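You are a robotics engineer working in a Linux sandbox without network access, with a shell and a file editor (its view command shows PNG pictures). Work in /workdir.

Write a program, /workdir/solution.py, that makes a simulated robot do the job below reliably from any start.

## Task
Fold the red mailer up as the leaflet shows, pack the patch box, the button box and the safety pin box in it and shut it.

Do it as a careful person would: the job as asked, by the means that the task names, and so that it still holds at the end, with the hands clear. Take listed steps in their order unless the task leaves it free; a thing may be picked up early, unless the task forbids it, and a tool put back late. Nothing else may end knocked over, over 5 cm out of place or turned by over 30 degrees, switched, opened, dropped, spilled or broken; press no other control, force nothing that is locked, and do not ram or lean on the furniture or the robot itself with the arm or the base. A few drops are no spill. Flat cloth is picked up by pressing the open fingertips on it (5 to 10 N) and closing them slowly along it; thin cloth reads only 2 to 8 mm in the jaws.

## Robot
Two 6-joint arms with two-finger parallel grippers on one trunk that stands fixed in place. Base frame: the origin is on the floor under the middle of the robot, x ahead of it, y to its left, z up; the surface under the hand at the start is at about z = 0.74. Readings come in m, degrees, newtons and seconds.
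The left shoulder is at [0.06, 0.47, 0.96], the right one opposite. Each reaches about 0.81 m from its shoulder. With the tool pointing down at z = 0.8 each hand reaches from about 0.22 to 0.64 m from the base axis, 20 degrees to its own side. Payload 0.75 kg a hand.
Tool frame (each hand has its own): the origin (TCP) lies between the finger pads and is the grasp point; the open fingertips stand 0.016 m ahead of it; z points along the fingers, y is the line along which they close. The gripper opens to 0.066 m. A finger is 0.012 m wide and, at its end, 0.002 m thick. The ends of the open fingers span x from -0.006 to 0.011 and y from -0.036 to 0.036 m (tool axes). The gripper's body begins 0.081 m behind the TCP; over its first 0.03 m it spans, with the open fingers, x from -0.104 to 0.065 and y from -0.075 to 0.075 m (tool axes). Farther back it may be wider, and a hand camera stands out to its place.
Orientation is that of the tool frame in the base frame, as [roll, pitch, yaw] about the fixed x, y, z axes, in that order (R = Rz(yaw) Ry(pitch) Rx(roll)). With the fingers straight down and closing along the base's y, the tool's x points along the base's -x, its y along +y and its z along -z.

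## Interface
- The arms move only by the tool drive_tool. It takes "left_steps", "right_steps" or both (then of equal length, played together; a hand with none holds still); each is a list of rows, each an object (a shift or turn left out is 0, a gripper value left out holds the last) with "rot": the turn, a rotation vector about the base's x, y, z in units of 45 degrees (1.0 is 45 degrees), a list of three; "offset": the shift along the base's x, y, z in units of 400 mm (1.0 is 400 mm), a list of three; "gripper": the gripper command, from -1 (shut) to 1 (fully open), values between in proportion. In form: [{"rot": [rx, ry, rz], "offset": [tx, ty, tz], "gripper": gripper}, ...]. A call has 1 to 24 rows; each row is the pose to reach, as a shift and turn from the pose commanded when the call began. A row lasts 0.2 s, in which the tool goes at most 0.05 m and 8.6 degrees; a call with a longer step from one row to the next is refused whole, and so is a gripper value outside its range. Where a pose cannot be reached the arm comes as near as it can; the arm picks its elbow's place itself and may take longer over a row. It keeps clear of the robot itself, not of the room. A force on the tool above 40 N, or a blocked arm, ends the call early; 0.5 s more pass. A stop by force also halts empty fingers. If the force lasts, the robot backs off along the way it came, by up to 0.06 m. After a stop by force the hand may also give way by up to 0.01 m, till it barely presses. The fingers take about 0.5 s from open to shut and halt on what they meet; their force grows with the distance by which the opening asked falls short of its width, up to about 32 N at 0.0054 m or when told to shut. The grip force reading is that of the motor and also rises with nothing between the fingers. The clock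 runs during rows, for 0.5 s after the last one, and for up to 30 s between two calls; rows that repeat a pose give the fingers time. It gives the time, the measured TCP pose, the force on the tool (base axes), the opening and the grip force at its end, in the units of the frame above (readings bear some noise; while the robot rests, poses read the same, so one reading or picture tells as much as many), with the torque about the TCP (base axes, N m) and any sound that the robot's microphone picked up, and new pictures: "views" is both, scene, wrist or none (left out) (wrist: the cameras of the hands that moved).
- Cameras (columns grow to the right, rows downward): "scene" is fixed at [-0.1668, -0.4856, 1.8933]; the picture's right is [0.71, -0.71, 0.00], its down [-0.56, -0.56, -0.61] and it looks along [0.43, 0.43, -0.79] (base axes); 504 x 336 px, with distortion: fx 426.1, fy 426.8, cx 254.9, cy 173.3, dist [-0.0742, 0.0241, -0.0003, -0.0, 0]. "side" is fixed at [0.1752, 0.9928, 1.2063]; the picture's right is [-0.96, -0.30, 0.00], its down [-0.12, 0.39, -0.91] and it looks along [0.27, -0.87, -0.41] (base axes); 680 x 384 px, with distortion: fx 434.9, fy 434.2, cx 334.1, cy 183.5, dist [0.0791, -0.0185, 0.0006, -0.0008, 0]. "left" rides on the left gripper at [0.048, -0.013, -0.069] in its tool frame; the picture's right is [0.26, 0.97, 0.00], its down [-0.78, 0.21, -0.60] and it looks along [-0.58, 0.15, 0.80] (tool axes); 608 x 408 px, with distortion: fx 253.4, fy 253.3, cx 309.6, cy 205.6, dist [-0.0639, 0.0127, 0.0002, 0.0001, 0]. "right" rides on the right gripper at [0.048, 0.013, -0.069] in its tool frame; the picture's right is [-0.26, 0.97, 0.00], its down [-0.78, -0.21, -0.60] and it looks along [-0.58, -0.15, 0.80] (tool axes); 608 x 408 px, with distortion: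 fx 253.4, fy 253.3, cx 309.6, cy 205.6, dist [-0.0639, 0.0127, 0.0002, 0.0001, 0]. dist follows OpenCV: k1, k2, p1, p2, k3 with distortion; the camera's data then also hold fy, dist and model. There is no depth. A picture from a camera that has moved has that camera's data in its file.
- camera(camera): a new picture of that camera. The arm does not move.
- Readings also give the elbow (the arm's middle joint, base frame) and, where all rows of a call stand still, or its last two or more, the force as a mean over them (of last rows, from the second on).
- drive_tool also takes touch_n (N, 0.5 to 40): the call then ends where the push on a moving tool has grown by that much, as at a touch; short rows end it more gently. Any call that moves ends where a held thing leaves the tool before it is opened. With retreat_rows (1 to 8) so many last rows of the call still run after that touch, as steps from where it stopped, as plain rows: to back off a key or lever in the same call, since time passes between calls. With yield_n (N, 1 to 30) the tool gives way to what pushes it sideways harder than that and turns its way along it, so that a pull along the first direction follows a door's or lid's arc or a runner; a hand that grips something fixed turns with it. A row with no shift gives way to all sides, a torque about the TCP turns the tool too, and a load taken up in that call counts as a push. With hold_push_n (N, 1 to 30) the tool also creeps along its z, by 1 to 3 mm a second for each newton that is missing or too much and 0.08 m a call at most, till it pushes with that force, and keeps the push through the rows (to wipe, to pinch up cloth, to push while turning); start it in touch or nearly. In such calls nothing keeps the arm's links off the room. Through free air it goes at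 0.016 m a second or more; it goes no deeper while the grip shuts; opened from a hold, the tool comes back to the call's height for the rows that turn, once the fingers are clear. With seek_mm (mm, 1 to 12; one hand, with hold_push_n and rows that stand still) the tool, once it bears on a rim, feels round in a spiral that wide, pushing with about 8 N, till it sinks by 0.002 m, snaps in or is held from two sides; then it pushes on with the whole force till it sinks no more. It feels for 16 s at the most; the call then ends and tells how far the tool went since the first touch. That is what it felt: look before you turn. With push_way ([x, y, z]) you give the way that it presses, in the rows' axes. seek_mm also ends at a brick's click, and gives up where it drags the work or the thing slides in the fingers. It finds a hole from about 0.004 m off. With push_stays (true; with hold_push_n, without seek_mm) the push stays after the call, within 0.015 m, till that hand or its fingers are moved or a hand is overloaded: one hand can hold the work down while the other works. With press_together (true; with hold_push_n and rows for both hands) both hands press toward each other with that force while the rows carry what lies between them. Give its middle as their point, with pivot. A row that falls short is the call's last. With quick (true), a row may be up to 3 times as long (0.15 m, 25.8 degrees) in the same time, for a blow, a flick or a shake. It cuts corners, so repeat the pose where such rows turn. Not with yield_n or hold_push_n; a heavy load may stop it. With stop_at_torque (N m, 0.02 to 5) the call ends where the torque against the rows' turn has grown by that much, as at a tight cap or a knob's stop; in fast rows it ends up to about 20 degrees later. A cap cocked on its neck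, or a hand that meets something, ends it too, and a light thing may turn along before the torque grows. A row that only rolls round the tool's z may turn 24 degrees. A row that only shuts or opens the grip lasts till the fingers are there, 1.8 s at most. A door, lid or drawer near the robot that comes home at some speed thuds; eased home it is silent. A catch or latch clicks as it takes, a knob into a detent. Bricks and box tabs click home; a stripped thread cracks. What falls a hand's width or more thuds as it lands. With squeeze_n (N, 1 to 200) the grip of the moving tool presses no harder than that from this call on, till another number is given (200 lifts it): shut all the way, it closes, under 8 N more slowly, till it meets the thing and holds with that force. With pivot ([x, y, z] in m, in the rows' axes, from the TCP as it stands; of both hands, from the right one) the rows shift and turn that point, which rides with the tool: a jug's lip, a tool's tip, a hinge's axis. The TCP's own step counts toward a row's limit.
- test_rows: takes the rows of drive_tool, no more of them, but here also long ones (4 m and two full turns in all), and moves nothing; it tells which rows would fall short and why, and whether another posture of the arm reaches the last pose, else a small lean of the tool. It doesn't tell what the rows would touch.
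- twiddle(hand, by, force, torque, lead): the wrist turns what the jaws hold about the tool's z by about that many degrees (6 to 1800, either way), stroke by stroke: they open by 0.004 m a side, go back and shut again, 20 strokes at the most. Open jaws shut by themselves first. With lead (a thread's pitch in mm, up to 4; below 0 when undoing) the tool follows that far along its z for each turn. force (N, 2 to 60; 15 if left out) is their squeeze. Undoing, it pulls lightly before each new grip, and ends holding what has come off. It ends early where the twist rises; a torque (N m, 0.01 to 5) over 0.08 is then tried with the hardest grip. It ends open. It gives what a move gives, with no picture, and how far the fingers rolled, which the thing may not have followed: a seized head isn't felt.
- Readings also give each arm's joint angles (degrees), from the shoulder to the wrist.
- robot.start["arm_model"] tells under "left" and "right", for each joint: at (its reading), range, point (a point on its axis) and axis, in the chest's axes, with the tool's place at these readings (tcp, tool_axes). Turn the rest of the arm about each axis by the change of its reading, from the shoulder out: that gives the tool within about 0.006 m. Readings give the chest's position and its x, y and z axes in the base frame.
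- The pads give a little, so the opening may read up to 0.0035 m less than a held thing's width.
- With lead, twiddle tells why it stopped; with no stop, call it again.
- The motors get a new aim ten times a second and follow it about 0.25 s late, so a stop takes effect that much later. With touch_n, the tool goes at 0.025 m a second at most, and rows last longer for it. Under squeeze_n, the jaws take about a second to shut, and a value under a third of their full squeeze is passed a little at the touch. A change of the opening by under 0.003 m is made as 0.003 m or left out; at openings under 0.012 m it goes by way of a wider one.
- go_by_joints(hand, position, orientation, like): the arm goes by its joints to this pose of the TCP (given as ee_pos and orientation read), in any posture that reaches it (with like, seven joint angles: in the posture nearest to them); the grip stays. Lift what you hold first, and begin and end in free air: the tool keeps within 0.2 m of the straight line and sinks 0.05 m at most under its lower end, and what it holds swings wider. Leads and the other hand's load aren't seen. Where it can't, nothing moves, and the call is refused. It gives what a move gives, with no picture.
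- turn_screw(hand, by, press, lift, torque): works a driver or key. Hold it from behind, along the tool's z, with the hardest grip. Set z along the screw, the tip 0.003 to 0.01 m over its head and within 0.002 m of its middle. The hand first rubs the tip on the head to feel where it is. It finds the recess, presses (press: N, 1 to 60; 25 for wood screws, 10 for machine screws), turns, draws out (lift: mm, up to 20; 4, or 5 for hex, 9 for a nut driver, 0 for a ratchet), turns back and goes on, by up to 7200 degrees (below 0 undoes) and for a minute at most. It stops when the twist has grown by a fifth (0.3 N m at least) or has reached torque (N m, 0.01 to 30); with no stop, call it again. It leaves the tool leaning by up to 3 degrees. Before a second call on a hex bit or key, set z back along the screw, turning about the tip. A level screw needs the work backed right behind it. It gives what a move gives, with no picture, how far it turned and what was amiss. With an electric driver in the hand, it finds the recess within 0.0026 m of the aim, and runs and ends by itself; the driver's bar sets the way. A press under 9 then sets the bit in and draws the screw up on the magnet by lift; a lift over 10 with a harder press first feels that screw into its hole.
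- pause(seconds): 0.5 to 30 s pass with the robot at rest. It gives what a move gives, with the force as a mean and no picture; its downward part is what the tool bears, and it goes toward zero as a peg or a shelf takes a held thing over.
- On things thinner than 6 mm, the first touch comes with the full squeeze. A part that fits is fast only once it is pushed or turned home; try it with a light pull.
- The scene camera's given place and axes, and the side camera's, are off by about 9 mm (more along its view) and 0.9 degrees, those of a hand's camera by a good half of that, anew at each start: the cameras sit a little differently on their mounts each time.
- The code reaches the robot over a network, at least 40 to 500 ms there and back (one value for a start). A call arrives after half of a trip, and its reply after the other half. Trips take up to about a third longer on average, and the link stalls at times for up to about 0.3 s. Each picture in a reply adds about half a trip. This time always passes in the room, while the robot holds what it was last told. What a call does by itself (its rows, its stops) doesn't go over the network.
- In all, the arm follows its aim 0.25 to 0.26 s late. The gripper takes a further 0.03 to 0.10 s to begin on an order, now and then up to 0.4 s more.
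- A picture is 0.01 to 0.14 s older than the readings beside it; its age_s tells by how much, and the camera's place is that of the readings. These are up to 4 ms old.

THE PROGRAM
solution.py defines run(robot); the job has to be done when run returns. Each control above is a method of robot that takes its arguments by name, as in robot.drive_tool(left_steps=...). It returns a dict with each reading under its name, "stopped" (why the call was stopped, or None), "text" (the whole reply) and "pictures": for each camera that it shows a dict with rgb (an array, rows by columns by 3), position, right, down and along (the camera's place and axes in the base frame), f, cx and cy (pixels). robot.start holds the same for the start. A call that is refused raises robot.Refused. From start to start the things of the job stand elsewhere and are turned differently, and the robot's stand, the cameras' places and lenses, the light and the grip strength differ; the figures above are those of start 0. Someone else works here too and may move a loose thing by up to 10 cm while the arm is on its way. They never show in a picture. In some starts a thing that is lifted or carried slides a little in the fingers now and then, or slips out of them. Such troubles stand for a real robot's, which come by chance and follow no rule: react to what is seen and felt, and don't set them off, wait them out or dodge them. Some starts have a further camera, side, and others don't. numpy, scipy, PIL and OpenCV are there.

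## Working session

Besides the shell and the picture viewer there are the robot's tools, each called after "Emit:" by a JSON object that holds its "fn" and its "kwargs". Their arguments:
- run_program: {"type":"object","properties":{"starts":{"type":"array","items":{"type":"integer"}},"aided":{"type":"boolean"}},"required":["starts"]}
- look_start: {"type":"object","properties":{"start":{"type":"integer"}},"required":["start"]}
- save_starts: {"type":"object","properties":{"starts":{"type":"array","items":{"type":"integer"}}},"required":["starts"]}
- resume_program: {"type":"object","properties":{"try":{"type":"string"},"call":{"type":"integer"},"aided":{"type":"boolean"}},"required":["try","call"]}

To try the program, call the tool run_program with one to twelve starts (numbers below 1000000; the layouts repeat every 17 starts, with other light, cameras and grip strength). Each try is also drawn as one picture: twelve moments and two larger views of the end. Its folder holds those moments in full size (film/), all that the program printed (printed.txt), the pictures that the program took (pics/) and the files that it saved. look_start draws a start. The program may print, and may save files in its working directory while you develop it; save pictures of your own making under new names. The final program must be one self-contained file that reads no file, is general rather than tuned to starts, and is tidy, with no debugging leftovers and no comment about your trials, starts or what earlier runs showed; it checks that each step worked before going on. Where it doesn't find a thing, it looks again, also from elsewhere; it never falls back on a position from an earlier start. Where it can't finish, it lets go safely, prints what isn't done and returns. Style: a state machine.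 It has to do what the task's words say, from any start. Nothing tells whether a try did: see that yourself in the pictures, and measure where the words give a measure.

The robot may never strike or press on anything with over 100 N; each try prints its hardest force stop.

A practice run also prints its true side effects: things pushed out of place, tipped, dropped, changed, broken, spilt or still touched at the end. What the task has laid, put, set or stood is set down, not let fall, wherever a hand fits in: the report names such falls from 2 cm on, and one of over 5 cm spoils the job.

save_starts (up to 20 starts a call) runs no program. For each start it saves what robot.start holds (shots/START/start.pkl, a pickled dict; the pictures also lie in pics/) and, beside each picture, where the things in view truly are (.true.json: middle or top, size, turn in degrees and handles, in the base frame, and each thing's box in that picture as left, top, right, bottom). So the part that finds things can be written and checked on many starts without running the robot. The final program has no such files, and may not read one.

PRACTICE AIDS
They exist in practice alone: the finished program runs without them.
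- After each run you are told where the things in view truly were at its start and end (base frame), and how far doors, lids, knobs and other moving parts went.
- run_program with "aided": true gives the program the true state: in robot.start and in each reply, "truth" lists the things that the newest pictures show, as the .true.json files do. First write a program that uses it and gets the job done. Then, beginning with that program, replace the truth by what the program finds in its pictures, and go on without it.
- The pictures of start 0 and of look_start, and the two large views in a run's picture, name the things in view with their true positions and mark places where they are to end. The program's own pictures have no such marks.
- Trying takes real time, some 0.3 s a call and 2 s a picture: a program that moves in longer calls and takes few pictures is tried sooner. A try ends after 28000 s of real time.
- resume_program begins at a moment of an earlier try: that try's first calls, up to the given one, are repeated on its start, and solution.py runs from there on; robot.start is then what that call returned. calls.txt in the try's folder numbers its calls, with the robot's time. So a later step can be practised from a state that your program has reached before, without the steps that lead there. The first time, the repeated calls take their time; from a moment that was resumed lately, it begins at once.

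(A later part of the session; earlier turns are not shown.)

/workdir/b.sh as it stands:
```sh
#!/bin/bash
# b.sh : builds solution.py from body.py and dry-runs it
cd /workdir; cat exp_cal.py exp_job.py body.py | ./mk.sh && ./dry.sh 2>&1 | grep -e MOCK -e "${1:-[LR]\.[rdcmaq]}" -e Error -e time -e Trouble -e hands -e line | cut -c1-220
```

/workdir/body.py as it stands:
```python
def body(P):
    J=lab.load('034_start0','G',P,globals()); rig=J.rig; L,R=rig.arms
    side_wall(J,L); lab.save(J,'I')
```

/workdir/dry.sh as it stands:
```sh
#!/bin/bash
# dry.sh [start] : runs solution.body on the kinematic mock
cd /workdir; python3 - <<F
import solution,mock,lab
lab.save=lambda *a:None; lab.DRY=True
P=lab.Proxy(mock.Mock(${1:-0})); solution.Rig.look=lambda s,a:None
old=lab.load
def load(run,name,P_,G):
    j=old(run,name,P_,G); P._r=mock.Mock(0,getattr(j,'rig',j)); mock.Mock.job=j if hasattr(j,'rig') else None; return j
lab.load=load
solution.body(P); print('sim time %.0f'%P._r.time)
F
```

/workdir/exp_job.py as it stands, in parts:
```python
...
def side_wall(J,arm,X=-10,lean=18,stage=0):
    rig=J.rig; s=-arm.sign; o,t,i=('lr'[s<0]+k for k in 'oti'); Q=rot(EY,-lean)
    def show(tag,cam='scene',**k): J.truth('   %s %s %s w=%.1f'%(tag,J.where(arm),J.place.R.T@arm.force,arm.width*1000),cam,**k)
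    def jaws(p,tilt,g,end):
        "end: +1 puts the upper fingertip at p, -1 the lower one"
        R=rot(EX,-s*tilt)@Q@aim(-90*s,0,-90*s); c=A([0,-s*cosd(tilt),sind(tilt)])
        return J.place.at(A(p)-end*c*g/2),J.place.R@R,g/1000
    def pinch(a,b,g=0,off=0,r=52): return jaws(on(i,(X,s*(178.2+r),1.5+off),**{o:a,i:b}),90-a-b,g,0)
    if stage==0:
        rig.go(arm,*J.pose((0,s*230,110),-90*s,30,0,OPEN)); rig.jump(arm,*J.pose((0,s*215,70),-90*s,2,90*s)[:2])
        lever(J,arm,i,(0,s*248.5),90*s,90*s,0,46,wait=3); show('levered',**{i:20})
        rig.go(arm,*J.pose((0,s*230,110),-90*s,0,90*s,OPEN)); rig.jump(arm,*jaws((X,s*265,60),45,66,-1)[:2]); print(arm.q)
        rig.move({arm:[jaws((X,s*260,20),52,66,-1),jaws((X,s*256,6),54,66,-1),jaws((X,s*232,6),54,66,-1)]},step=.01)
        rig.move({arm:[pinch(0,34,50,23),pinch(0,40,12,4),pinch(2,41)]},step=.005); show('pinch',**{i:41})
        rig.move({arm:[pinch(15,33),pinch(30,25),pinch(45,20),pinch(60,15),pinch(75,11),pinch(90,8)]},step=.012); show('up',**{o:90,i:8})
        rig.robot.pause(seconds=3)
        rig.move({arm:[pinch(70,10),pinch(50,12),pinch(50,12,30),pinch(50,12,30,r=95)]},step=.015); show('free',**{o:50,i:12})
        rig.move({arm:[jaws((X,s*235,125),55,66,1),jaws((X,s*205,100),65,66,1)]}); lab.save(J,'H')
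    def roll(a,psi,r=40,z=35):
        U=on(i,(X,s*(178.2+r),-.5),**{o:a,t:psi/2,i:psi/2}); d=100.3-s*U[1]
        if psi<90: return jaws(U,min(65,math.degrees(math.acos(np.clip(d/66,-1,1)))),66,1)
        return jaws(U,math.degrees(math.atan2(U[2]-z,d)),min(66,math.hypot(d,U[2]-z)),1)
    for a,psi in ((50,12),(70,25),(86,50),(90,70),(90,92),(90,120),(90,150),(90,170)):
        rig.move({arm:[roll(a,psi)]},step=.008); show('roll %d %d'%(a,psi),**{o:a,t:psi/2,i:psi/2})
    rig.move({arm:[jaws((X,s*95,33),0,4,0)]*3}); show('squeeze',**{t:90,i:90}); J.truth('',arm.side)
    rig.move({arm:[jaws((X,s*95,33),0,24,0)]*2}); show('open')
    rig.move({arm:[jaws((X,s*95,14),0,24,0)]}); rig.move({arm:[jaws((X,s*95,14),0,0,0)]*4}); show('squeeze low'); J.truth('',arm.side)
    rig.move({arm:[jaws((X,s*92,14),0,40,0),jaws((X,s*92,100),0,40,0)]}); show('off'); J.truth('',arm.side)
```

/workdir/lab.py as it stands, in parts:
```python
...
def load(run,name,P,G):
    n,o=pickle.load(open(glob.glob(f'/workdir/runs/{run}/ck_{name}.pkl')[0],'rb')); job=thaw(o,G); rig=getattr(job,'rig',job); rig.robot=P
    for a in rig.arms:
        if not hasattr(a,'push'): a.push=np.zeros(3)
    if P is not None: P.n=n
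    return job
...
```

```bash
cd /workdir; ls runs/034_start0 runs/034_start0/pics runs/034_start0/film; cat sheet.py; sed -i 's/side_wall(J,L)/side_wall(J,L,X=-20,lean=0)/' body.py; ./b.sh '.'
```

```text
runs/034_start0:
calls.txt
ck_F.pkl
ck_G.pkl
film
film.png
log.pkl
out.txt
pics
printed.txt
solution.py

runs/034_start0/film:
00_367s.png
01_368s.png
02_368s.png
03_380s.png
04_388s.png
05_388s.png
06_408s.png
07_408s.png
08_421s.png
09_443s.png
10_443s.png
11_444s.png

runs/034_start0/pics:
261_side.json
261_side.png
262_scene.json
262_scene.png
267_scene.json
267_scene.png
270_scene.json
270_scene.png
278_left.json
278_left.png
281_left.json
281_left.png
283_left.json
283_left.png
286_left.json
286_left.png
287_scene.json
287_scene.png
290_left.json
290_left.png
292_left.json
292_left.png
294_left.json
294_left.png
297_left.json
297_left.png
298_scene.json
298_scene.png
299_side.json
299_side.png
import sys,glob,cv2,numpy as np
# sheet.py run cam cols scale [x0 y0 x1 y1] [first last]
a=sys.argv; d=sorted(glob.glob(f'/workdir/runs/{int(a[1]):03d}_*'))[0]
fs=sorted(sum([glob.glob(f'{d}/pics/*_{c}.png') for c in a[2].split(',')],[]),key=lambda f:int(f.split('/')[-1].split('_')[0])); cols=int(a[3]); sc=float(a[4])
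rest=list(map(int,a[5:])); crop=None
if len(rest)>=4: crop=rest[:4]; rest=rest[4:]
if rest: fs=[f for f in fs if rest[0]<=int(f.split('/')[-1].split('_')[0])<=rest[1]]
else: fs=[f for f in fs if not f.split('/')[-1].startswith('000')]
ims=[]
for f in fs:
    im=cv2.imread(f)
    if crop: im=im[crop[1]:crop[3],crop[0]:crop[2]]
    im=cv2.resize(im,None,fx=sc,fy=sc,interpolation=cv2.INTER_CUBIC if sc>1 else cv2.INTER_AREA); im=(255*(im/255.)**0.65).astype('uint8')
    cv2.putText(im,f.split('/')[-1][:-4],(4,16),0,0.55,(0,255,255),1); ims.append(im)
H=max(i.shape[0] for i in ims); W=max(i.shape[1] for i in ims)
ims=[np.pad(i,((0,H-i.shape[0]),(0,W-i.shape[1]),(0,0))) for i in ims]
while len(ims)%cols: ims.append(np.zeros_like(ims[0]))
cv2.imwrite('/workdir/v/a.png',np.vstack([np.hstack(ims[i:i+cols]) for i in range(0,len(ims),cols)])); print(len(fs))
      ~ drive R.f+:ro=0 R.f-:base=0
      ~ drive L.f+:li=0 R.f+:ro=0 R.f-:base=0
   down [ -7.3 257.2  -8.5] [-0.  -0.3 -0.6] w=66.0
      ~ drive L.f+:li=0 L.f-:li=0 R.f+:ro=0 R.f-:base=0
   shut [ -7.4 247.9  -8.5] [-0.  -0.3 -0.6] w=52.0
      ~ drive L.f+:lfe=0 L.f+:lbe=0 L.f+:lo=1 L.f+:lt=0 L.f+:li=0 L.f-:li=0 L.rail:lfe=0 L.rail:lbe=0 R.f+:ro=0 R.f-:base=0
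   lift [ -5.2 187.5  -0.9] [-0.  -0.3 -0.6] w=52.0
      ~ drive L.f+:lfe=0 L.f+:lbe=0 L.f+:lt=0 L.f+:li=0 L.rail:lfe=0 L.rail:lbe=0 R.f+:ro=0 R.f-:base=0
      ~ drive R.f+:ro=0 R.f-:base=0
   free [ -0.1 172.6  33.5] [-0.  -0.3 -0.6] w=66.0
   levered [ -0.1 203.4  45.4] [-0.  -0.3 -0.6] w=66.0
[ 12.7  16.8 130.7  71.   47.7 -44. ]
   pinch [-20.1 216.2  39.7] [-0.  -0.3 -0.6] w=0.0
   up [-20.   91.1 132.9] [-0.  -0.3 -0.6] w=0.0
      ~ drive L.f+:li=0 L.f-:li=0 R.f+:ro=0 R.f-:base=0
   free [-20.1 194.3 146.7] [-0.  -0.3 -0.6] w=30.0
      ~ drive R.f+:ro=0 R.f-:base=0
      ~ drive L.f-:li=0 R.f+:ro=0 R.f-:base=0
   roll 50 12 [-20.  183.6  67.6] [-0.  -0.3 -0.6] w=66.0
   roll 70 25 [-20.1 136.7  87. ] [-0.  -0.3 -0.6] w=66.0
      ~ drive L.f+:lo=0 L.f-:li=0 R.f+:ro=0 R.f-:base=0
   roll 86 50 [-20.   87.5  80. ] [-0.  -0.3 -0.6] w=66.0
      ~ drive L.f+:lo=0 L.f-:li=0 L.d405:lw=4 R.f+:ro=0 R.f-:base=0
   roll 90 70 [-20.1  78.9  70.6] [-0.  -0.3 -0.6] w=66.0
      ~ drive L.f+:lo=1 L.f-:li=0 L.d405:lw=2 R.f+:ro=0 R.f-:base=0
   roll 90 92 [-20.   76.8  57.4] [-0.  -0.3 -0.6] w=65.0
      ~ drive L.f+:lo=1 L.f-:li=0 L.d405:lw=1 R.f+:ro=0 R.f-:base=0
   roll 90 120 [-20.   78.5  47.3] [-0.  -0.3 -0.6] w=50.1
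      ~ drive L.f+:lo=1 L.f-:li=0 L.d405:lid=1 L.d405:lw=1 R.f+:ro=0 R.f-:base=0
   roll 90 150 [-20.   85.1  38.8] [-0.  -0.3 -0.6] w=31.3
      ~ drive L.f+:lo=1 L.f-:li=0 L.d405:lid=1 L.d405:tuck=8 L.d405:lw=1 R.f+:ro=0 R.f-:base=0 hands=21
   roll 90 170 [-20.   91.4  35.5] [-0.  -0.3 -0.6] w=17.8
      ~ drive L.f+:lfe=0 L.f+:lo=0 L.f-:lfe=1 L.f-:li=0 L.d405:lid=0 L.d405:lw=0 R.f+:ro=0 R.f-:base=0 hands=17
   squeeze [-20.  95.  33.] [-0.  -0.3 -0.6] w=4.0
      ~ drive L.d405:lid=0 L.d405:lw=0 R.f+:ro=0 R.f-:base=0 hands=17
   open [-20.  95.  33.] [-0.  -0.3 -0.6] w=24.0
      ~ drive L.f+:lfe=0 L.f+:lo=0 L.f-:lfe=0 L.f-:li=0 L.d405:lid=0 L.d405:lw=0 R.f+:ro=0 R.f-:base=0 hands=17
   squeeze low [-20.  95.  14.] [-0.  -0.3 -0.6] w=0.0
      ~ drive L.d405:lid=0 L.d405:tuck=8 L.d405:lw=0 R.f+:ro=0 R.f-:base=0 hands=14
   off [-20.   92.  100.2] [-0.  -0.3 -0.6] w=40.0
sim time 68
```

```bash
cd /workdir; sed -i 's/side_wall(J,L,X=-20,lean=0)/side_wall(J,L,X=-25,lean=7)/' body.py; ./b.sh '.' | sed 's/R.f+:ro=0 R.f-:base=0//' | grep -v 'drive *$'; python3 sheet.py 34 side,scene 2 1.3 298 299
```

```text
      ~ drive L.f+:li=0 
   down [ -7.3 257.2  -8.5] [-0.  -0.3 -0.6] w=66.0
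      ~ drive L.f+:li=0 L.f-:li=0 
   shut [ -7.4 247.9  -8.5] [-0.  -0.3 -0.6] w=52.0
      ~ drive L.f+:lfe=0 L.f+:lbe=0 L.f+:lo=1 L.f+:lt=0 L.f+:li=0 L.f-:li=0 L.rail:lfe=0 L.rail:lbe=0 
   lift [ -5.2 187.5  -0.9] [-0.  -0.3 -0.6] w=52.0
      ~ drive L.f+:lfe=0 L.f+:lbe=0 L.f+:lt=0 L.f+:li=0 L.rail:lfe=0 L.rail:lbe=0 
   free [ -0.1 172.6  33.5] [-0.  -0.3 -0.6] w=66.0
   levered [ -0.1 203.4  45.4] [-0.  -0.3 -0.6] w=66.0
[ 14.4  13.5 137.2  83.   41.5 -53.7]
   pinch [-25.1 216.2  39.7] [-0.  -0.3 -0.6] w=0.0
   up [-25.   91.1 132.9] [-0.  -0.3 -0.6] w=0.0
      ~ drive L.f+:li=0 L.f-:li=0 
   free [-25.1 194.3 146.7] [-0.  -0.3 -0.6] w=30.0
      ~ drive L.f-:li=0 
   roll 50 12 [-25.  183.6  67.6] [-0.  -0.3 -0.6] w=66.0
   roll 70 25 [-25.1 136.7  87. ] [-0.  -0.3 -0.6] w=66.0
      ~ drive L.f+:lo=0 L.f-:li=0  L.q5=121
   roll 86 50 [-25.   87.5  80. ] [-0.  -0.3 -0.6] w=66.0
   roll 90 70 [-25.1  78.9  70.6] [-0.  -0.3 -0.6] w=66.0
      ~ drive L.f+:lo=0 L.f-:li=0 
   roll 90 92 [-25.   76.8  57.4] [-0.  -0.3 -0.6] w=65.0
   roll 90 120 [-25.   78.5  47.3] [-0.  -0.3 -0.6] w=50.1
   roll 90 150 [-25.   85.1  38.8] [-0.  -0.3 -0.6] w=31.3
      ~ drive L.f+:lo=1 L.f-:li=0  hands=20
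   roll 90 170 [-25.   91.4  35.5] [-0.  -0.3 -0.6] w=17.8
      ~ drive L.f+:lfe=0 L.f+:lo=0 L.f-:lfe=1 L.f-:li=0  hands=17
   squeeze [-25.  95.  33.] [-0.  -0.3 -0.6] w=4.0
      ~ drive  hands=17
   open [-25.  95.  33.] [-0.  -0.3 -0.6] w=24.0
      ~ drive L.f+:lfe=0 L.f+:lo=0 L.f-:lfe=0 L.f-:li=0  hands=17
   squeeze low [-25.  95.  14.] [-0.  -0.3 -0.6] w=0.0
      ~ drive  hands=14
   off [-25.   92.  100.2] [-0.  -0.3 -0.6] w=40.0
sim time 68
2
```

View /workdir/v/a.png

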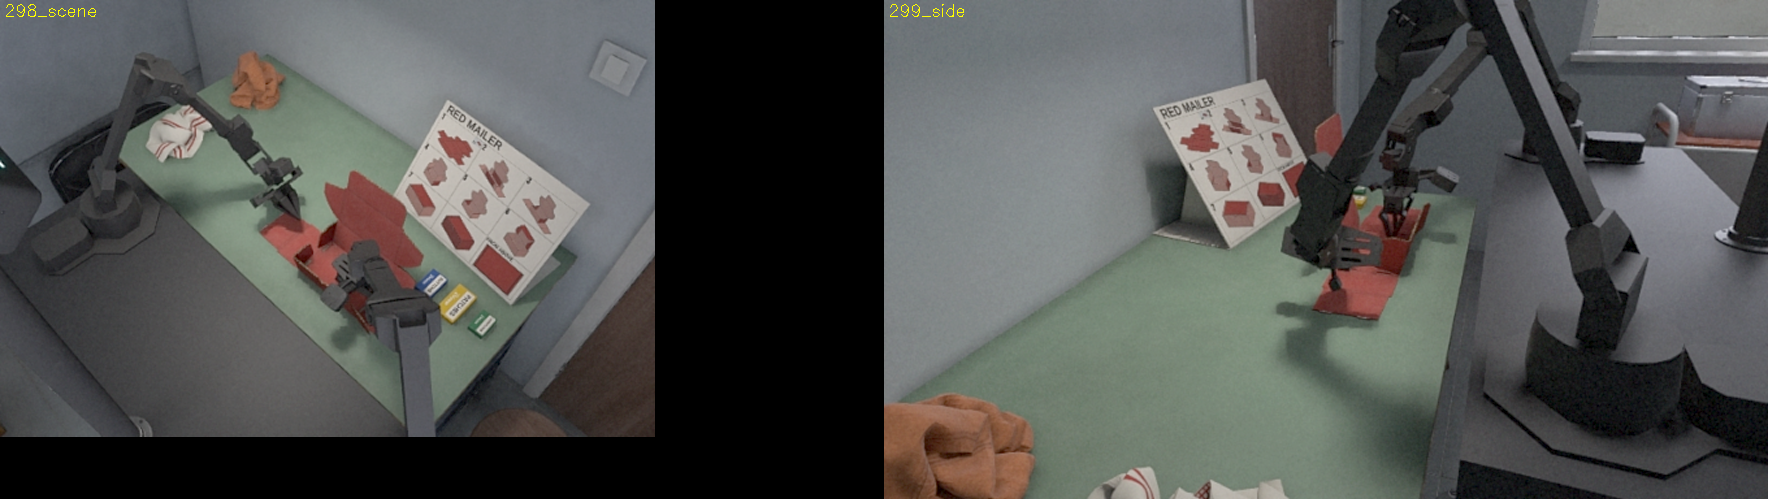

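```bash
cd /workdir; sed -i "s/90\*s,90\*s,0,46,wait=3); show('levered',\*\*{i:20})/90*s,90*s,0,34,wait=6); show('levered',**{i:13})/" exp_job.py; ./b.sh '.' | sed 's/R.f+:ro=0 R.f-:base=0//' | grep -v 'drive *$' | head -14
```

```text
      ~ drive L.f+:li=0 
   down [ -7.3 257.2  -8.5] [-0.  -0.3 -0.6] w=66.0
      ~ drive L.f+:li=0 L.f-:li=0 
   shut [ -7.4 247.9  -8.5] [-0.  -0.3 -0.6] w=52.0
      ~ drive L.f+:lt=1 L.f+:li=0 L.f-:li=0 L.rail:lfe=0 L.rail:lbe=0 
   lift [ -5.5 190.1  -1.8] [-0.  -0.3 -0.6] w=52.0
      ~ drive L.f+:lt=1 L.f+:li=0 L.rail:lfe=0 L.rail:lbe=0 
   free [ -0.1 176.   34. ] [-0.  -0.3 -0.6] w=66.0
   levered [ -0.1 207.9  42.6] [-0.  -0.3 -0.6] w=66.0
[ 14.4  13.5 137.2  83.   41.5 -53.7]
      ~ drive L.f+:li=1 
      ~ drive L.f+:li=0 
   pinch [-25.1 216.2  39.7] [-0.  -0.3 -0.6] w=0.0
   up [-25.   91.1 132.9] [-0.  -0.3 -0.6] w=0.0
```

Emit:
{"fn": "resume_program", "kwargs": {"try": "034_start0", "call": 249, "aided": true}}

```text
start 0: the program ran to its end; ended at 528 s after 51 calls; force stops 0; side effects: none; picture: runs/035_start0/film.png
truly, at the start (base frame, m): red mailer middle [0.361, 0.286, 0.741], turned -74.0 degrees; patch box middle [0.398, -0.048, 0.748], turned -84.0 degrees; red mailer inside top [0.365, 0.287, 0.743], turned -74.0 degrees; button box middle [0.298, -0.054, 0.748], turned -105.0 degrees; safety pin box middle [0.476, -0.035, 0.748], turned -108.0 degrees; red mailer front wall middle [0.27, 0.26, 0.741], turned to 0.0 degrees (shut 90.0, open 0.0); red mailer right front ear middle [0.304, 0.143, 0.741], turned to -0.0 degrees (shut 90.0, open 0.0); red mailer right outer wall middle [0.398, 0.156, 0.741], turned to -0.0 degrees (shut 90.0, open 0.0); red mailer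 back wall middle [0.453, 0.312, 0.741], turned to -0.0 degrees (shut 90.0, open 0.0); red mailer right inner wall middle [0.42, 0.08, 0.741], turned to 0.0 degrees (shut 90.0, open 0.0); red mailer right wall top middle [0.409, 0.118, 0.741], turned to 0.0 degrees (shut 90.0, open 0.0); red mailer left front ear middle [0.237, 0.377, 0.741], turned to -0.0 degrees (shut 90.0, open 0.0); red mailer right back ear middle [0.485, 0.195, 0.741], turned to 0.0 degrees (shut 90.0, open 0.0); red mailer left outer wall middle [0.324, 0.416, 0.741], turned to -0.0 degrees (shut 90.0, open 0.0); red mailer left back ear middle [0.418, 0.428, 0.741], turned to 0.0 degrees (shut 90.0, open 0.0); red mailer left wall top middle [0.313, 0.454, 0.741], turned to 0.0 degrees (shut 90.0, open 0.0)
truly, at the end (base frame, m): red mailer middle [0.375, 0.01, 0.741], turned -90.0 degrees; patch box middle [0.508, -0.232, 0.748], turned 180.0 degrees; red mailer inside top [0.379, 0.01, 0.743], turned -90.0 degrees; button box middle [0.51, -0.157, 0.748], turned -180.0 degrees; safety pin box middle [0.509, -0.307, 0.748], turned -180.0 degrees; red mailer left inner wall middle [0.375, 0.123, 0.826], turned to 68.0 degrees (shut 90.0, open 0.0); red mailer right outer wall middle [0.376, -0.125, 0.742], turned to 0.4 degrees (shut 90.0, open 0.0); red mailer right front ear middle [0.305, -0.112, 0.775], turned to -11.2 degrees (shut 90.0, open 0.0); red mailer left front ear middle [0.335, 0.105, 0.781], turned to 89.4 degrees (shut 90.0, open 0.0); red mailer left wall top middle [0.374, 0.153, 0.803], turned to 25.4 degrees (shut 90.0, open 0.0); red mailer front wall middle [0.309, 0.009, 0.777], turned to 78.2 degrees (shut 90.0, open 0.0); red mailer right wall top middle [0.377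, -0.165, 0.742], turned to -0.0 degrees (shut 90.0, open 0.0); red mailer right back ear middle [0.448, -0.11, 0.775], turned to -11.8 degrees (shut 90.0, open 0.0); red mailer left outer wall middle [0.375, 0.13, 0.771], turned to 53.2 degrees (shut 90.0, open 0.0); red mailer left back ear middle [0.415, 0.106, 0.782], turned to 87.5 degrees (shut 90.0, open 0.0); red mailer left lid wing middle [0.456, 0.125, 0.87], turned to -2.2 degrees (shut 90.0, open 0.0)
truly, parts that move: red mailer front wall turns from 90 (shut) to 0 (open) degrees: 0 at the start, 0 to 87.5 on the way, 78.2 at the end; red mailer right front ear turns from 90 (shut) to 0 (open) degrees: -0 at the start, -11.2 to -0 on the way, -11.2 at the end; red mailer right outer wall turns from 90 (shut) to 0 (open) degrees: -0 at the start, -0 to 0.6 on the way, 0.4 at the end; red mailer back wall turns from 90 (shut) to 0 (open) degrees: -0 at the start, -0 to 83.7 on the way, 77.6 at the end; red mailer right inner wall turns from 90 (shut) to 0 (open) degrees: 0 at the start, 0 to 0.1 on the way, 0.1 at the end; red mailer right wall top turns from 90 (shut) to 0 (open) degrees: 0 at the start, -0.1 to 0 on the way, -0 at the end; red mailer left front ear turns from 90 (shut) to 0 (open) degrees: -0 at the start, -11.2 to 152.3 on the way, 89.4 at the end; red mailer right back ear turns from 90 (shut) to 0 (open) degrees: 0 at the start, -11.8 to 0 on the way, -11.8 at the end
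```

```bash
cd /workdir; cat runs/035_start0/out.txt; python3 sheet.py 35 scene 5 2.2 170 120 330 280
```

```text
[255]    down [ -0.3 251.3   0.4] [ 2.6 -0.9 16.4] w=64.0 at [-0. -0.  2.] yaw +0 tilt 0 front=78 back=75 lfe=90 lbe=87 rfe=-11 rbe=-12
[256]    shut [ -0.6 248.5   0.7] [-3.8  5.1 15.8] w=60.7 at [-0. -0.  2.] yaw +0 tilt 0 front=78 back=75 lfe=90 lbe=87 rfe=-11 rbe=-12 li=0.7
[257]    lift [ -1.  185.3   7.6] [-3.   6.  17.6] w=60.5 at [-0. -0.  2.] yaw +0 tilt 0 front=78 back=75 lfe=92 lbe=87 rfe=-11 rbe=-12 li=34
[260]    free [ -0.1 174.7  34.8] [ 0.3  0.4 -3.2] w=66.0 at [-0. -0.  2.] yaw +0 tilt 0 front=78 back=75 lfe=90 lbe=87 lt=-1.2 rfe=-11 rbe=-12 li=12
[261]    levered [ -0.2 206.5  43.4] [ 0.3  0.4 -3.2] w=66.0 at [-0. -0.  2.] yaw +0 tilt 0 front=78 back=75 lfe=90 lbe=87 lt=-1.2 rfe=-11 rbe=-12 li=12
[ 14.3  13.6 137.1  82.9  41.7 -53.6]
[266]    pinch [-25.1 212.6  42. ] [-0.8 -4.  -3.7] w=2.0 at [-0. -0.  2.] yaw +0 tilt 0 front=78 back=75 lfe=90 lbe=87 lo=7 lt=7 rfe=-11 rbe=-12 li=27
[268]    up [-26.8  93.1 128.1] [-4.1  4.9 -5.2] w=1.8 at [-1.  1.  2.] yaw +0 tilt 0 front=78 back=75 lfe=90 lbe=89 lo=89 lt=-1.1 rfe=-11 rbe=-12 lw=-2.3 li=11
[271]    free [-23.8 195.  146. ] [ 0.1 -0.1 -2.8] w=29.9 at [-1.  1.  1.] yaw +0 tilt 0 front=78 back=75 lo=47 lt=-1.4 rfe=-11 rbe=-12 lw=-2.3 li=13 rw=1.3
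CHECKPOINT H call 272
[274]    roll 50 12 [-24.4 182.8  68.1] [-1.4  1.6  1.6] w=65.6 at [-1.  1.  1.] yaw +0 tilt 0 front=78 back=75 lfe=90 lbe=87 lo=52 rfe=-11 rbe=-12 li=14
[276]    roll 70 25 [-24.1 136.9  86.9] [-1.2  1.5 -2.5] w=65.6 at [-1.  1.  1.] yaw +0 tilt 0 front=78 back=75 lfe=90 lbe=87 lo=74 lt=1.4 rfe=-11 rbe=-12 lw=-2.3 li=17
[278]    roll 86 50 [-23.9  89.   80.2] [-2.1  4.1  1.2] w=65.6 at [-1.  1.  1.] yaw +0 tilt 0 front=78 back=75 lfe=104 lbe=101 lo=93 lt=8 rfe=-11 rbe=-12 lw=-2.3 li=26
[280]    roll 90 70 [-23.4  80.4  72.4] [ 0.7  4.2 -1.3] w=65.6 at [-1.  1.  1.] yaw +0 tilt 0 front=78 back=75 lfe=113 lo=95 lt=24 rfe=-11 rbe=-12 lw=-2.3 li=36
[282]    roll 90 92 [-23.6  76.6  59.9] [-1.9  3.   3.2] w=65.8 at [-1.  1.  1.] yaw +0 tilt 0 front=78 back=75 lfe=113 lo=94 lt=42 rfe=-11 rbe=-12 lw=-2.3 li=40
[284]    roll 90 120 [-23.3  77.9  50.6] [-2.5  1.5  2.4] w=49.9 at [-1.  1.  1.] yaw +0 tilt 0 front=77 back=75 lfe=103 lo=93 lt=48 rfe=-11 rbe=-12 lw=-2.3 li=66
   [285] stopped: stopped in row 5 (left hand): the held thing left the tool; the commanded pose is now the measured one
[286]    roll 90 150 [-22.5  84.5  45.9] [0.3 0.4 2.9] w=32.3 at [-1.  1.  2.] yaw +0 tilt 0 front=77 back=75 lfe=94 lo=91 lt=39 rfe=-11 rbe=-12 lw=-2.3 li=103
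[288]    roll 90 170 [-19.6  86.5  48.2] [-2.7  3.3  2.5] w=24.6 at [ 1. -1.  2.] yaw -1 tilt 0 front=77 back=75 lfe=89 lo=90 lt=38 rfe=-11 rbe=-12 ro=0.6 lw=-2.3 li=112
[290]    squeeze [-20.1  88.   46.8] [-1.8  1.5  3. ] w=23.8 at [ 1. -0.  1.] yaw -1 tilt 0 front=77 back=76 lfe=89 lo=90 lt=39 rfe=-11 rbe=-12 lw=-2.3 li=113
[291]  at [ 1. -0.  1.] yaw -1 tilt 0 front=77 back=76 lfe=89 lo=90 lt=39 rfe=-11 rbe=-12 lw=-2.3 li=113
[293]    open [-20.2  87.9  47.1] [ 0.2 -1.   0.7] w=26.0 at [-0. -0.  2.] yaw -1 tilt 0 front=78 back=76 lfe=89 lo=90 lt=37 rfe=-11 rbe=-12 lw=-2.3 li=113
[296]    squeeze low [-18.   87.4  42.5] [-4.2  5.5 23.9] w=23.1 at [ 1. -1.  1.] yaw -1 tilt 0 front=78 back=77 lfe=89 lo=90 lt=41 rfe=-11 rbe=-12 lw=-2.2 li=114
[297]  at [ 1. -1.  1.] yaw -1 tilt 0 front=78 back=78 lfe=89 lo=90 lt=41 rfe=-11 rbe=-12 lw=-2.2 li=114
[299]    off [-23.3  87.9 108.3] [ 0.4  1.  -2.1] w=39.6 at [-2.  2.  1.] yaw -1 tilt 0 front=78 lfe=89 lbe=88 lo=53 lt=25 rfe=-11 rbe=-12 lw=-2.2 li=68
[300]  at [-2.  2.  1.] yaw -1 tilt 0 front=78 lfe=89 lbe=88 lo=53 lt=25 rfe=-11 rbe=-12 lw=-2.2 li=68
CHECKPOINT I call 300
real time 119 s
16
```

View /workdir/v/a.png

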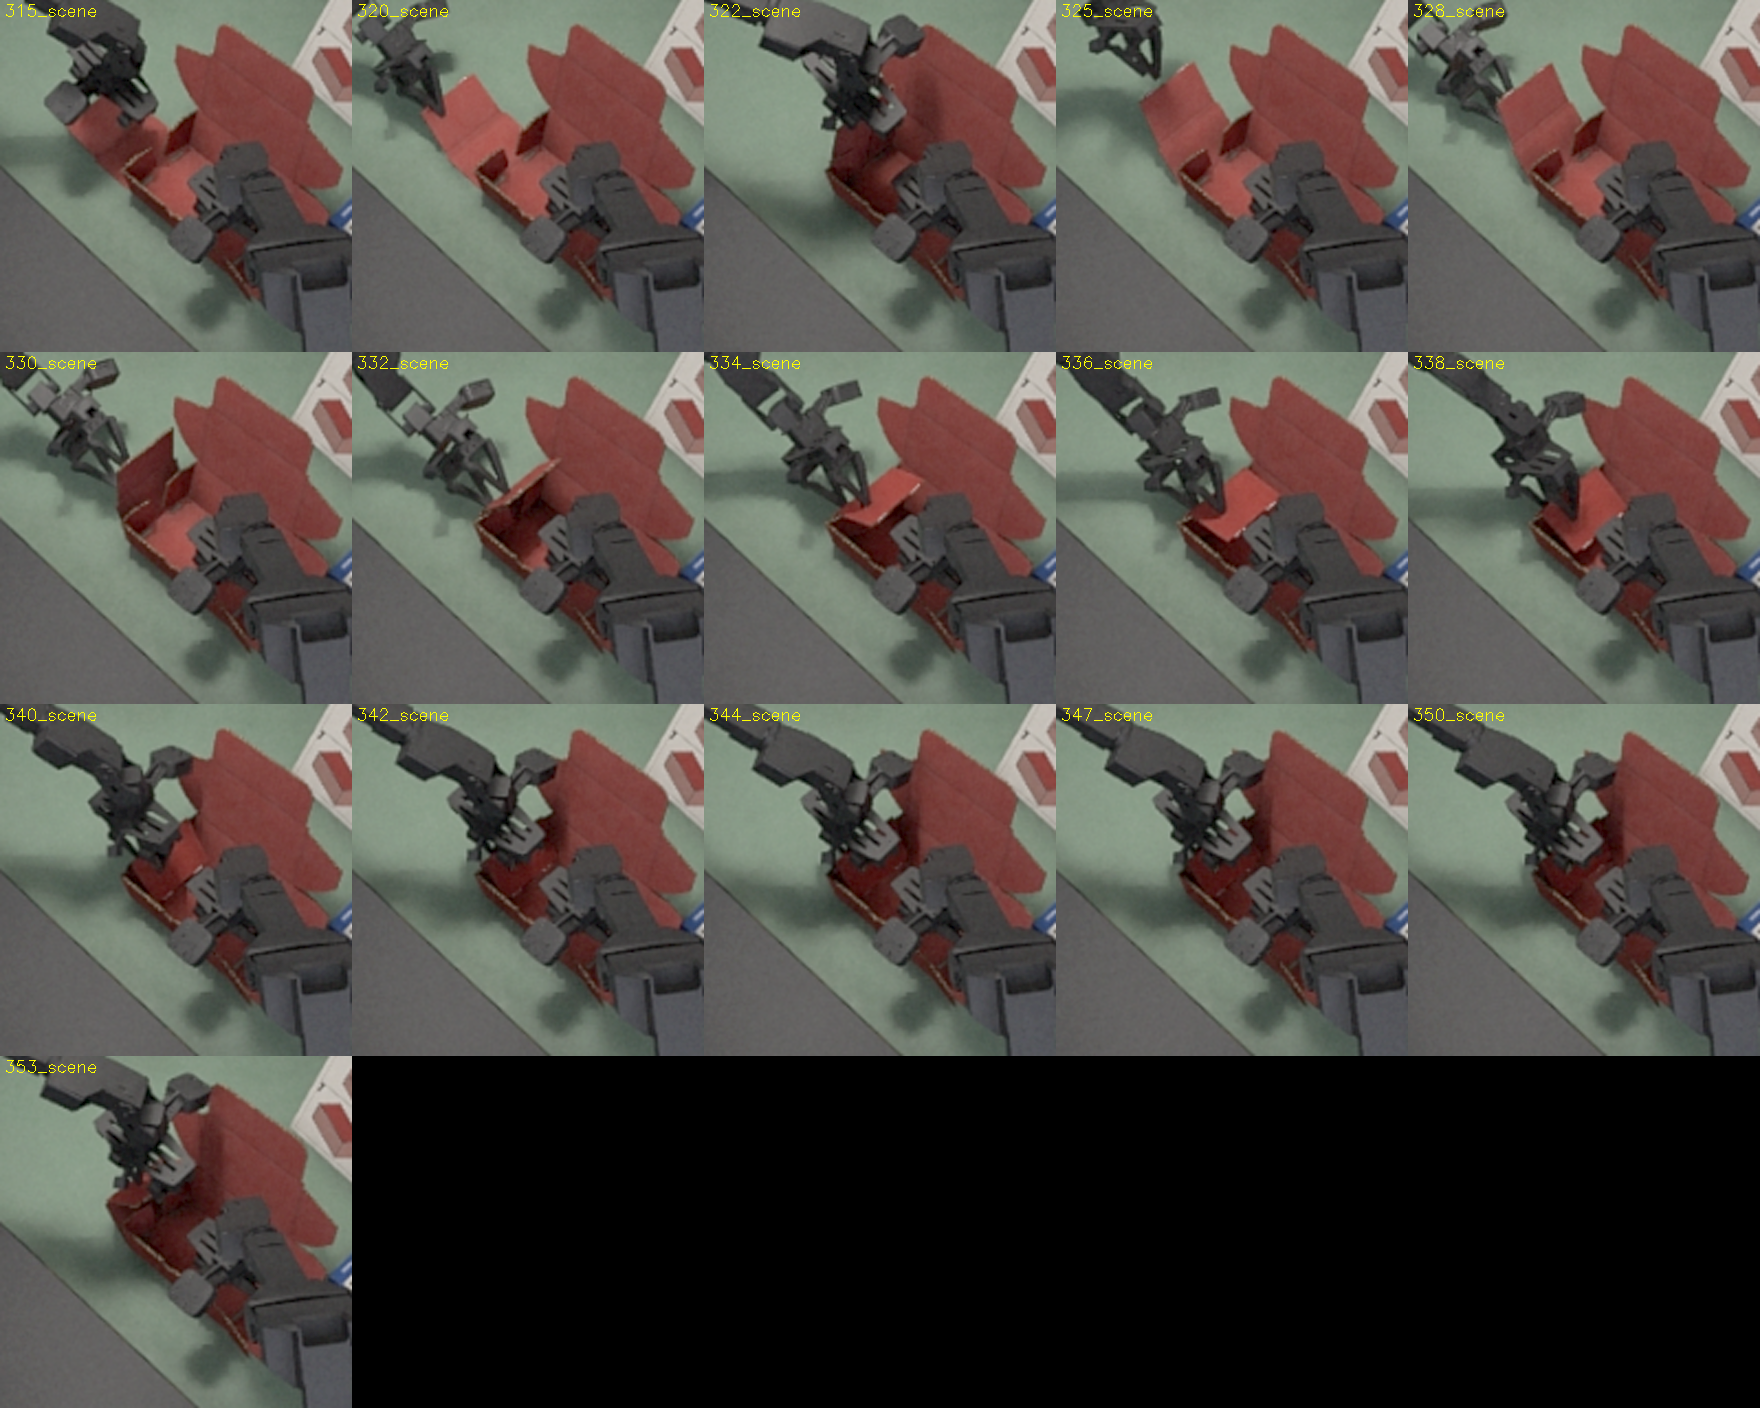

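```bash
cd /workdir; python3 sheet.py 35 left 2 1.5; python3 - <<'E'
import pickle
L=pickle.load(open('/workdir/runs/035_start0/log.pkl','rb'))
for e in L:
    if e['n'] in (285,290,291): 
        print(e['n'],e['r']['text'][:900] if e['n']==285 else '')
        if e['n']==291:
            for t in e['r']['truth']: print({k:v for k,v in t.items() if k not in('box',)})
E
```

```text
3
285 time_s: 512.8
left_ee_pos: [0.3542, 0.0986, 0.802]
left_orientation: [-165.3, 6.1, -176.8]
left_contact_force: [0.3, 0.4, 2.9]
left_wrist_torque: [-0.01, 0.13, 0.02]
left_width: 0.0323
left_grip_force: 2.5
left_joint angles: [49.9, 28.9, 0.0, 102.8, 7.4, 33.1, 46.6]
left_elbow: [0.1871, 0.3192, 1.1938]
right_ee_pos: [0.3551, -0.0668, 0.7582]
right_orientation: [178.4, -1.5, 4.0]
right_contact_force: [-0.6, -2.4, 4.7]
right_wrist_torque: [0.05, -0.01, -0.01]
right_width: 0.0658
right_grip_force: 0.1
right_joint angles: [54.7, 45.1, 0.0, 79.8, -2.7, 55.3, -127.9]
right_elbow: [0.2069, -0.2619, 1.1301]
left joints allow a turn about the tool's z of: [220.0, -130.0]
chest position: [-0.0003, -0.0002, 0.96]
chest axes: [[1.0, 0.0, 0.0002], [0.0, 1.0, 0.0001], [-0.0002, -0.0001, 1.0]]
stopped in row 5 (left hand): the held thing left the tool; the commanded pose is now the measured one
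290 
291 
{'name': 'red mailer', 'centre': [0.378, 0.008, 0.741], 'size': [0.196, 0.118, 0.003], 'yaw': -90.0, 'tilt': 0, 'foot_top_z': [0.74, 0.743]}
{'name': 'patch box', 'centre': [0.508, -0.232, 0.748], 'size': [0.095, 0.052, 0.016], 'yaw': 180.0, 'tilt': 0, 'foot_top_z': [0.74, 0.756]}
{'name': 'red mailer inside', 'top': [0.382, 0.008, 0.743], 'size': [0.152, 0.091], 'yaw': -90.0}
{'name': 'button box', 'centre': [0.51, -0.157, 0.748], 'size': [0.07, 0.046, 0.016], 'yaw': -180.0, 'tilt': 0, 'foot_top_z': [0.74, 0.756]}
{'name': 'safety pin box', 'centre': [0.509, -0.307, 0.748], 'size': [0.06, 0.04, 0.016], 'yaw': -180.0, 'tilt': 0, 'foot_top_z': [0.74, 0.756]}
{'name': 'red mailer left wall top', 'centre': [0.377, 0.105, 0.817], 'moves': 'turns', 'axis': [1.0, 0.01, 0.0], 'pivot': [0.377, 0.107, 0.814], 'now': 39.3, 'shut_open': [90.0, 0.0]}
{'name': 'red mailer left inner wall', 'centre': [0.377, 0.085, 0.788], 'handles': [[0.377, 0.072, 0.763]], 'moves': 'turns', 'axis': [1.0, 0.01, 0.0], 'pivot': [0.377, 0.103, 0.82], 'now': 112.7, 'shut_open': [90.0, 0.0]}
{'name': 'red mailer left front ear', 'centre': [0.336, 0.103, 0.782], 'handles': [[0.357, 0.103, 0.782]], 'moves': 'turns', 'axis': [0.22, 0.0, -0.98], 'pivot': [0.31, 0.102, 0.778], 'now': 89.4, 'shut_open': [90.0, 0.0]}
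{'name': 'red mailer left outer wall', 'centre': [0.377, 0.107, 0.778], 'moves': 'turns', 'axis': [1.0, 0.01, 0.0], 'pivot': [0.377, 0.106, 0.741], 'now': 89.5, 'shut_open': [90.0, 0.0]}
{'name': 'red mailer right outer wall', 'centre': [0.378, -0.127, 0.742], 'moves': 'turns', 'axis': [-1.0, -0.01, 0.0], 'pivot': [0.378, -0.09, 0.741], 'now': 0.3, 'shut_open': [90.0, 0.0]}
{'name': 'red mailer right front ear', 'centre': [0.307, -0.113, 0.775], 'handles': [[0.304, -0.134, 0.77]], 'moves': 'turns', 'axis': [-0.22, 0.0, 0.98], 'pivot': [0.311, -0.087, 0.778], 'now': -11.2, 'shut_open': [90.0, 0.0]}
{'name': 'red mailer front wall', 'centre': [0.311, 0.007, 0.777], 'moves': 'turns', 'axis': [-0.01, 1.0, 0.0], 'pivot': [0.319, 0.008, 0.741], 'now': 77.3, 'shut_open': [90.0, 0.0]}
{'name': 'red mailer right wall top', 'centre': [0.379, -0.167, 0.742], 'moves': 'turns', 'axis': [-1.0, -0.01, 0.0], 'pivot': [0.379, -0.163, 0.742], 'now': 0.0, 'shut_open': [90.0, 0.0]}
{'name': 'red mailer right back ear', 'centre': [0.451, -0.112, 0.774], 'handles': [[0.454, -0.132, 0.769]], 'moves': 'turns', 'axis': [-0.24, 0.0, -0.97], 'pivot': [0.446, -0.087, 0.778], 'now': -11.8, 'shut_open': [90.0, 0.0]}
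{'name': 'red mailer back wall', 'centre': [0.445, 0.008, 0.777], 'moves': 'turns', 'axis': [0.01, -1.0, 0.0], 'pivot': [0.437, 0.008, 0.741], 'now': 76.0, 'shut_open': [90.0, 0.0]}
{'name': 'red mailer left lid wing', 'centre': [0.461, 0.123, 0.869], 'handles': [[0.463, 0.151, 0.88]], 'moves': 'turns', 'axis': [0.12, 0.0, 0.99], 'pivot': [0.46, 0.095, 0.868], 'now': -2.3, 'shut_open': [90.0, 0.0]}
```

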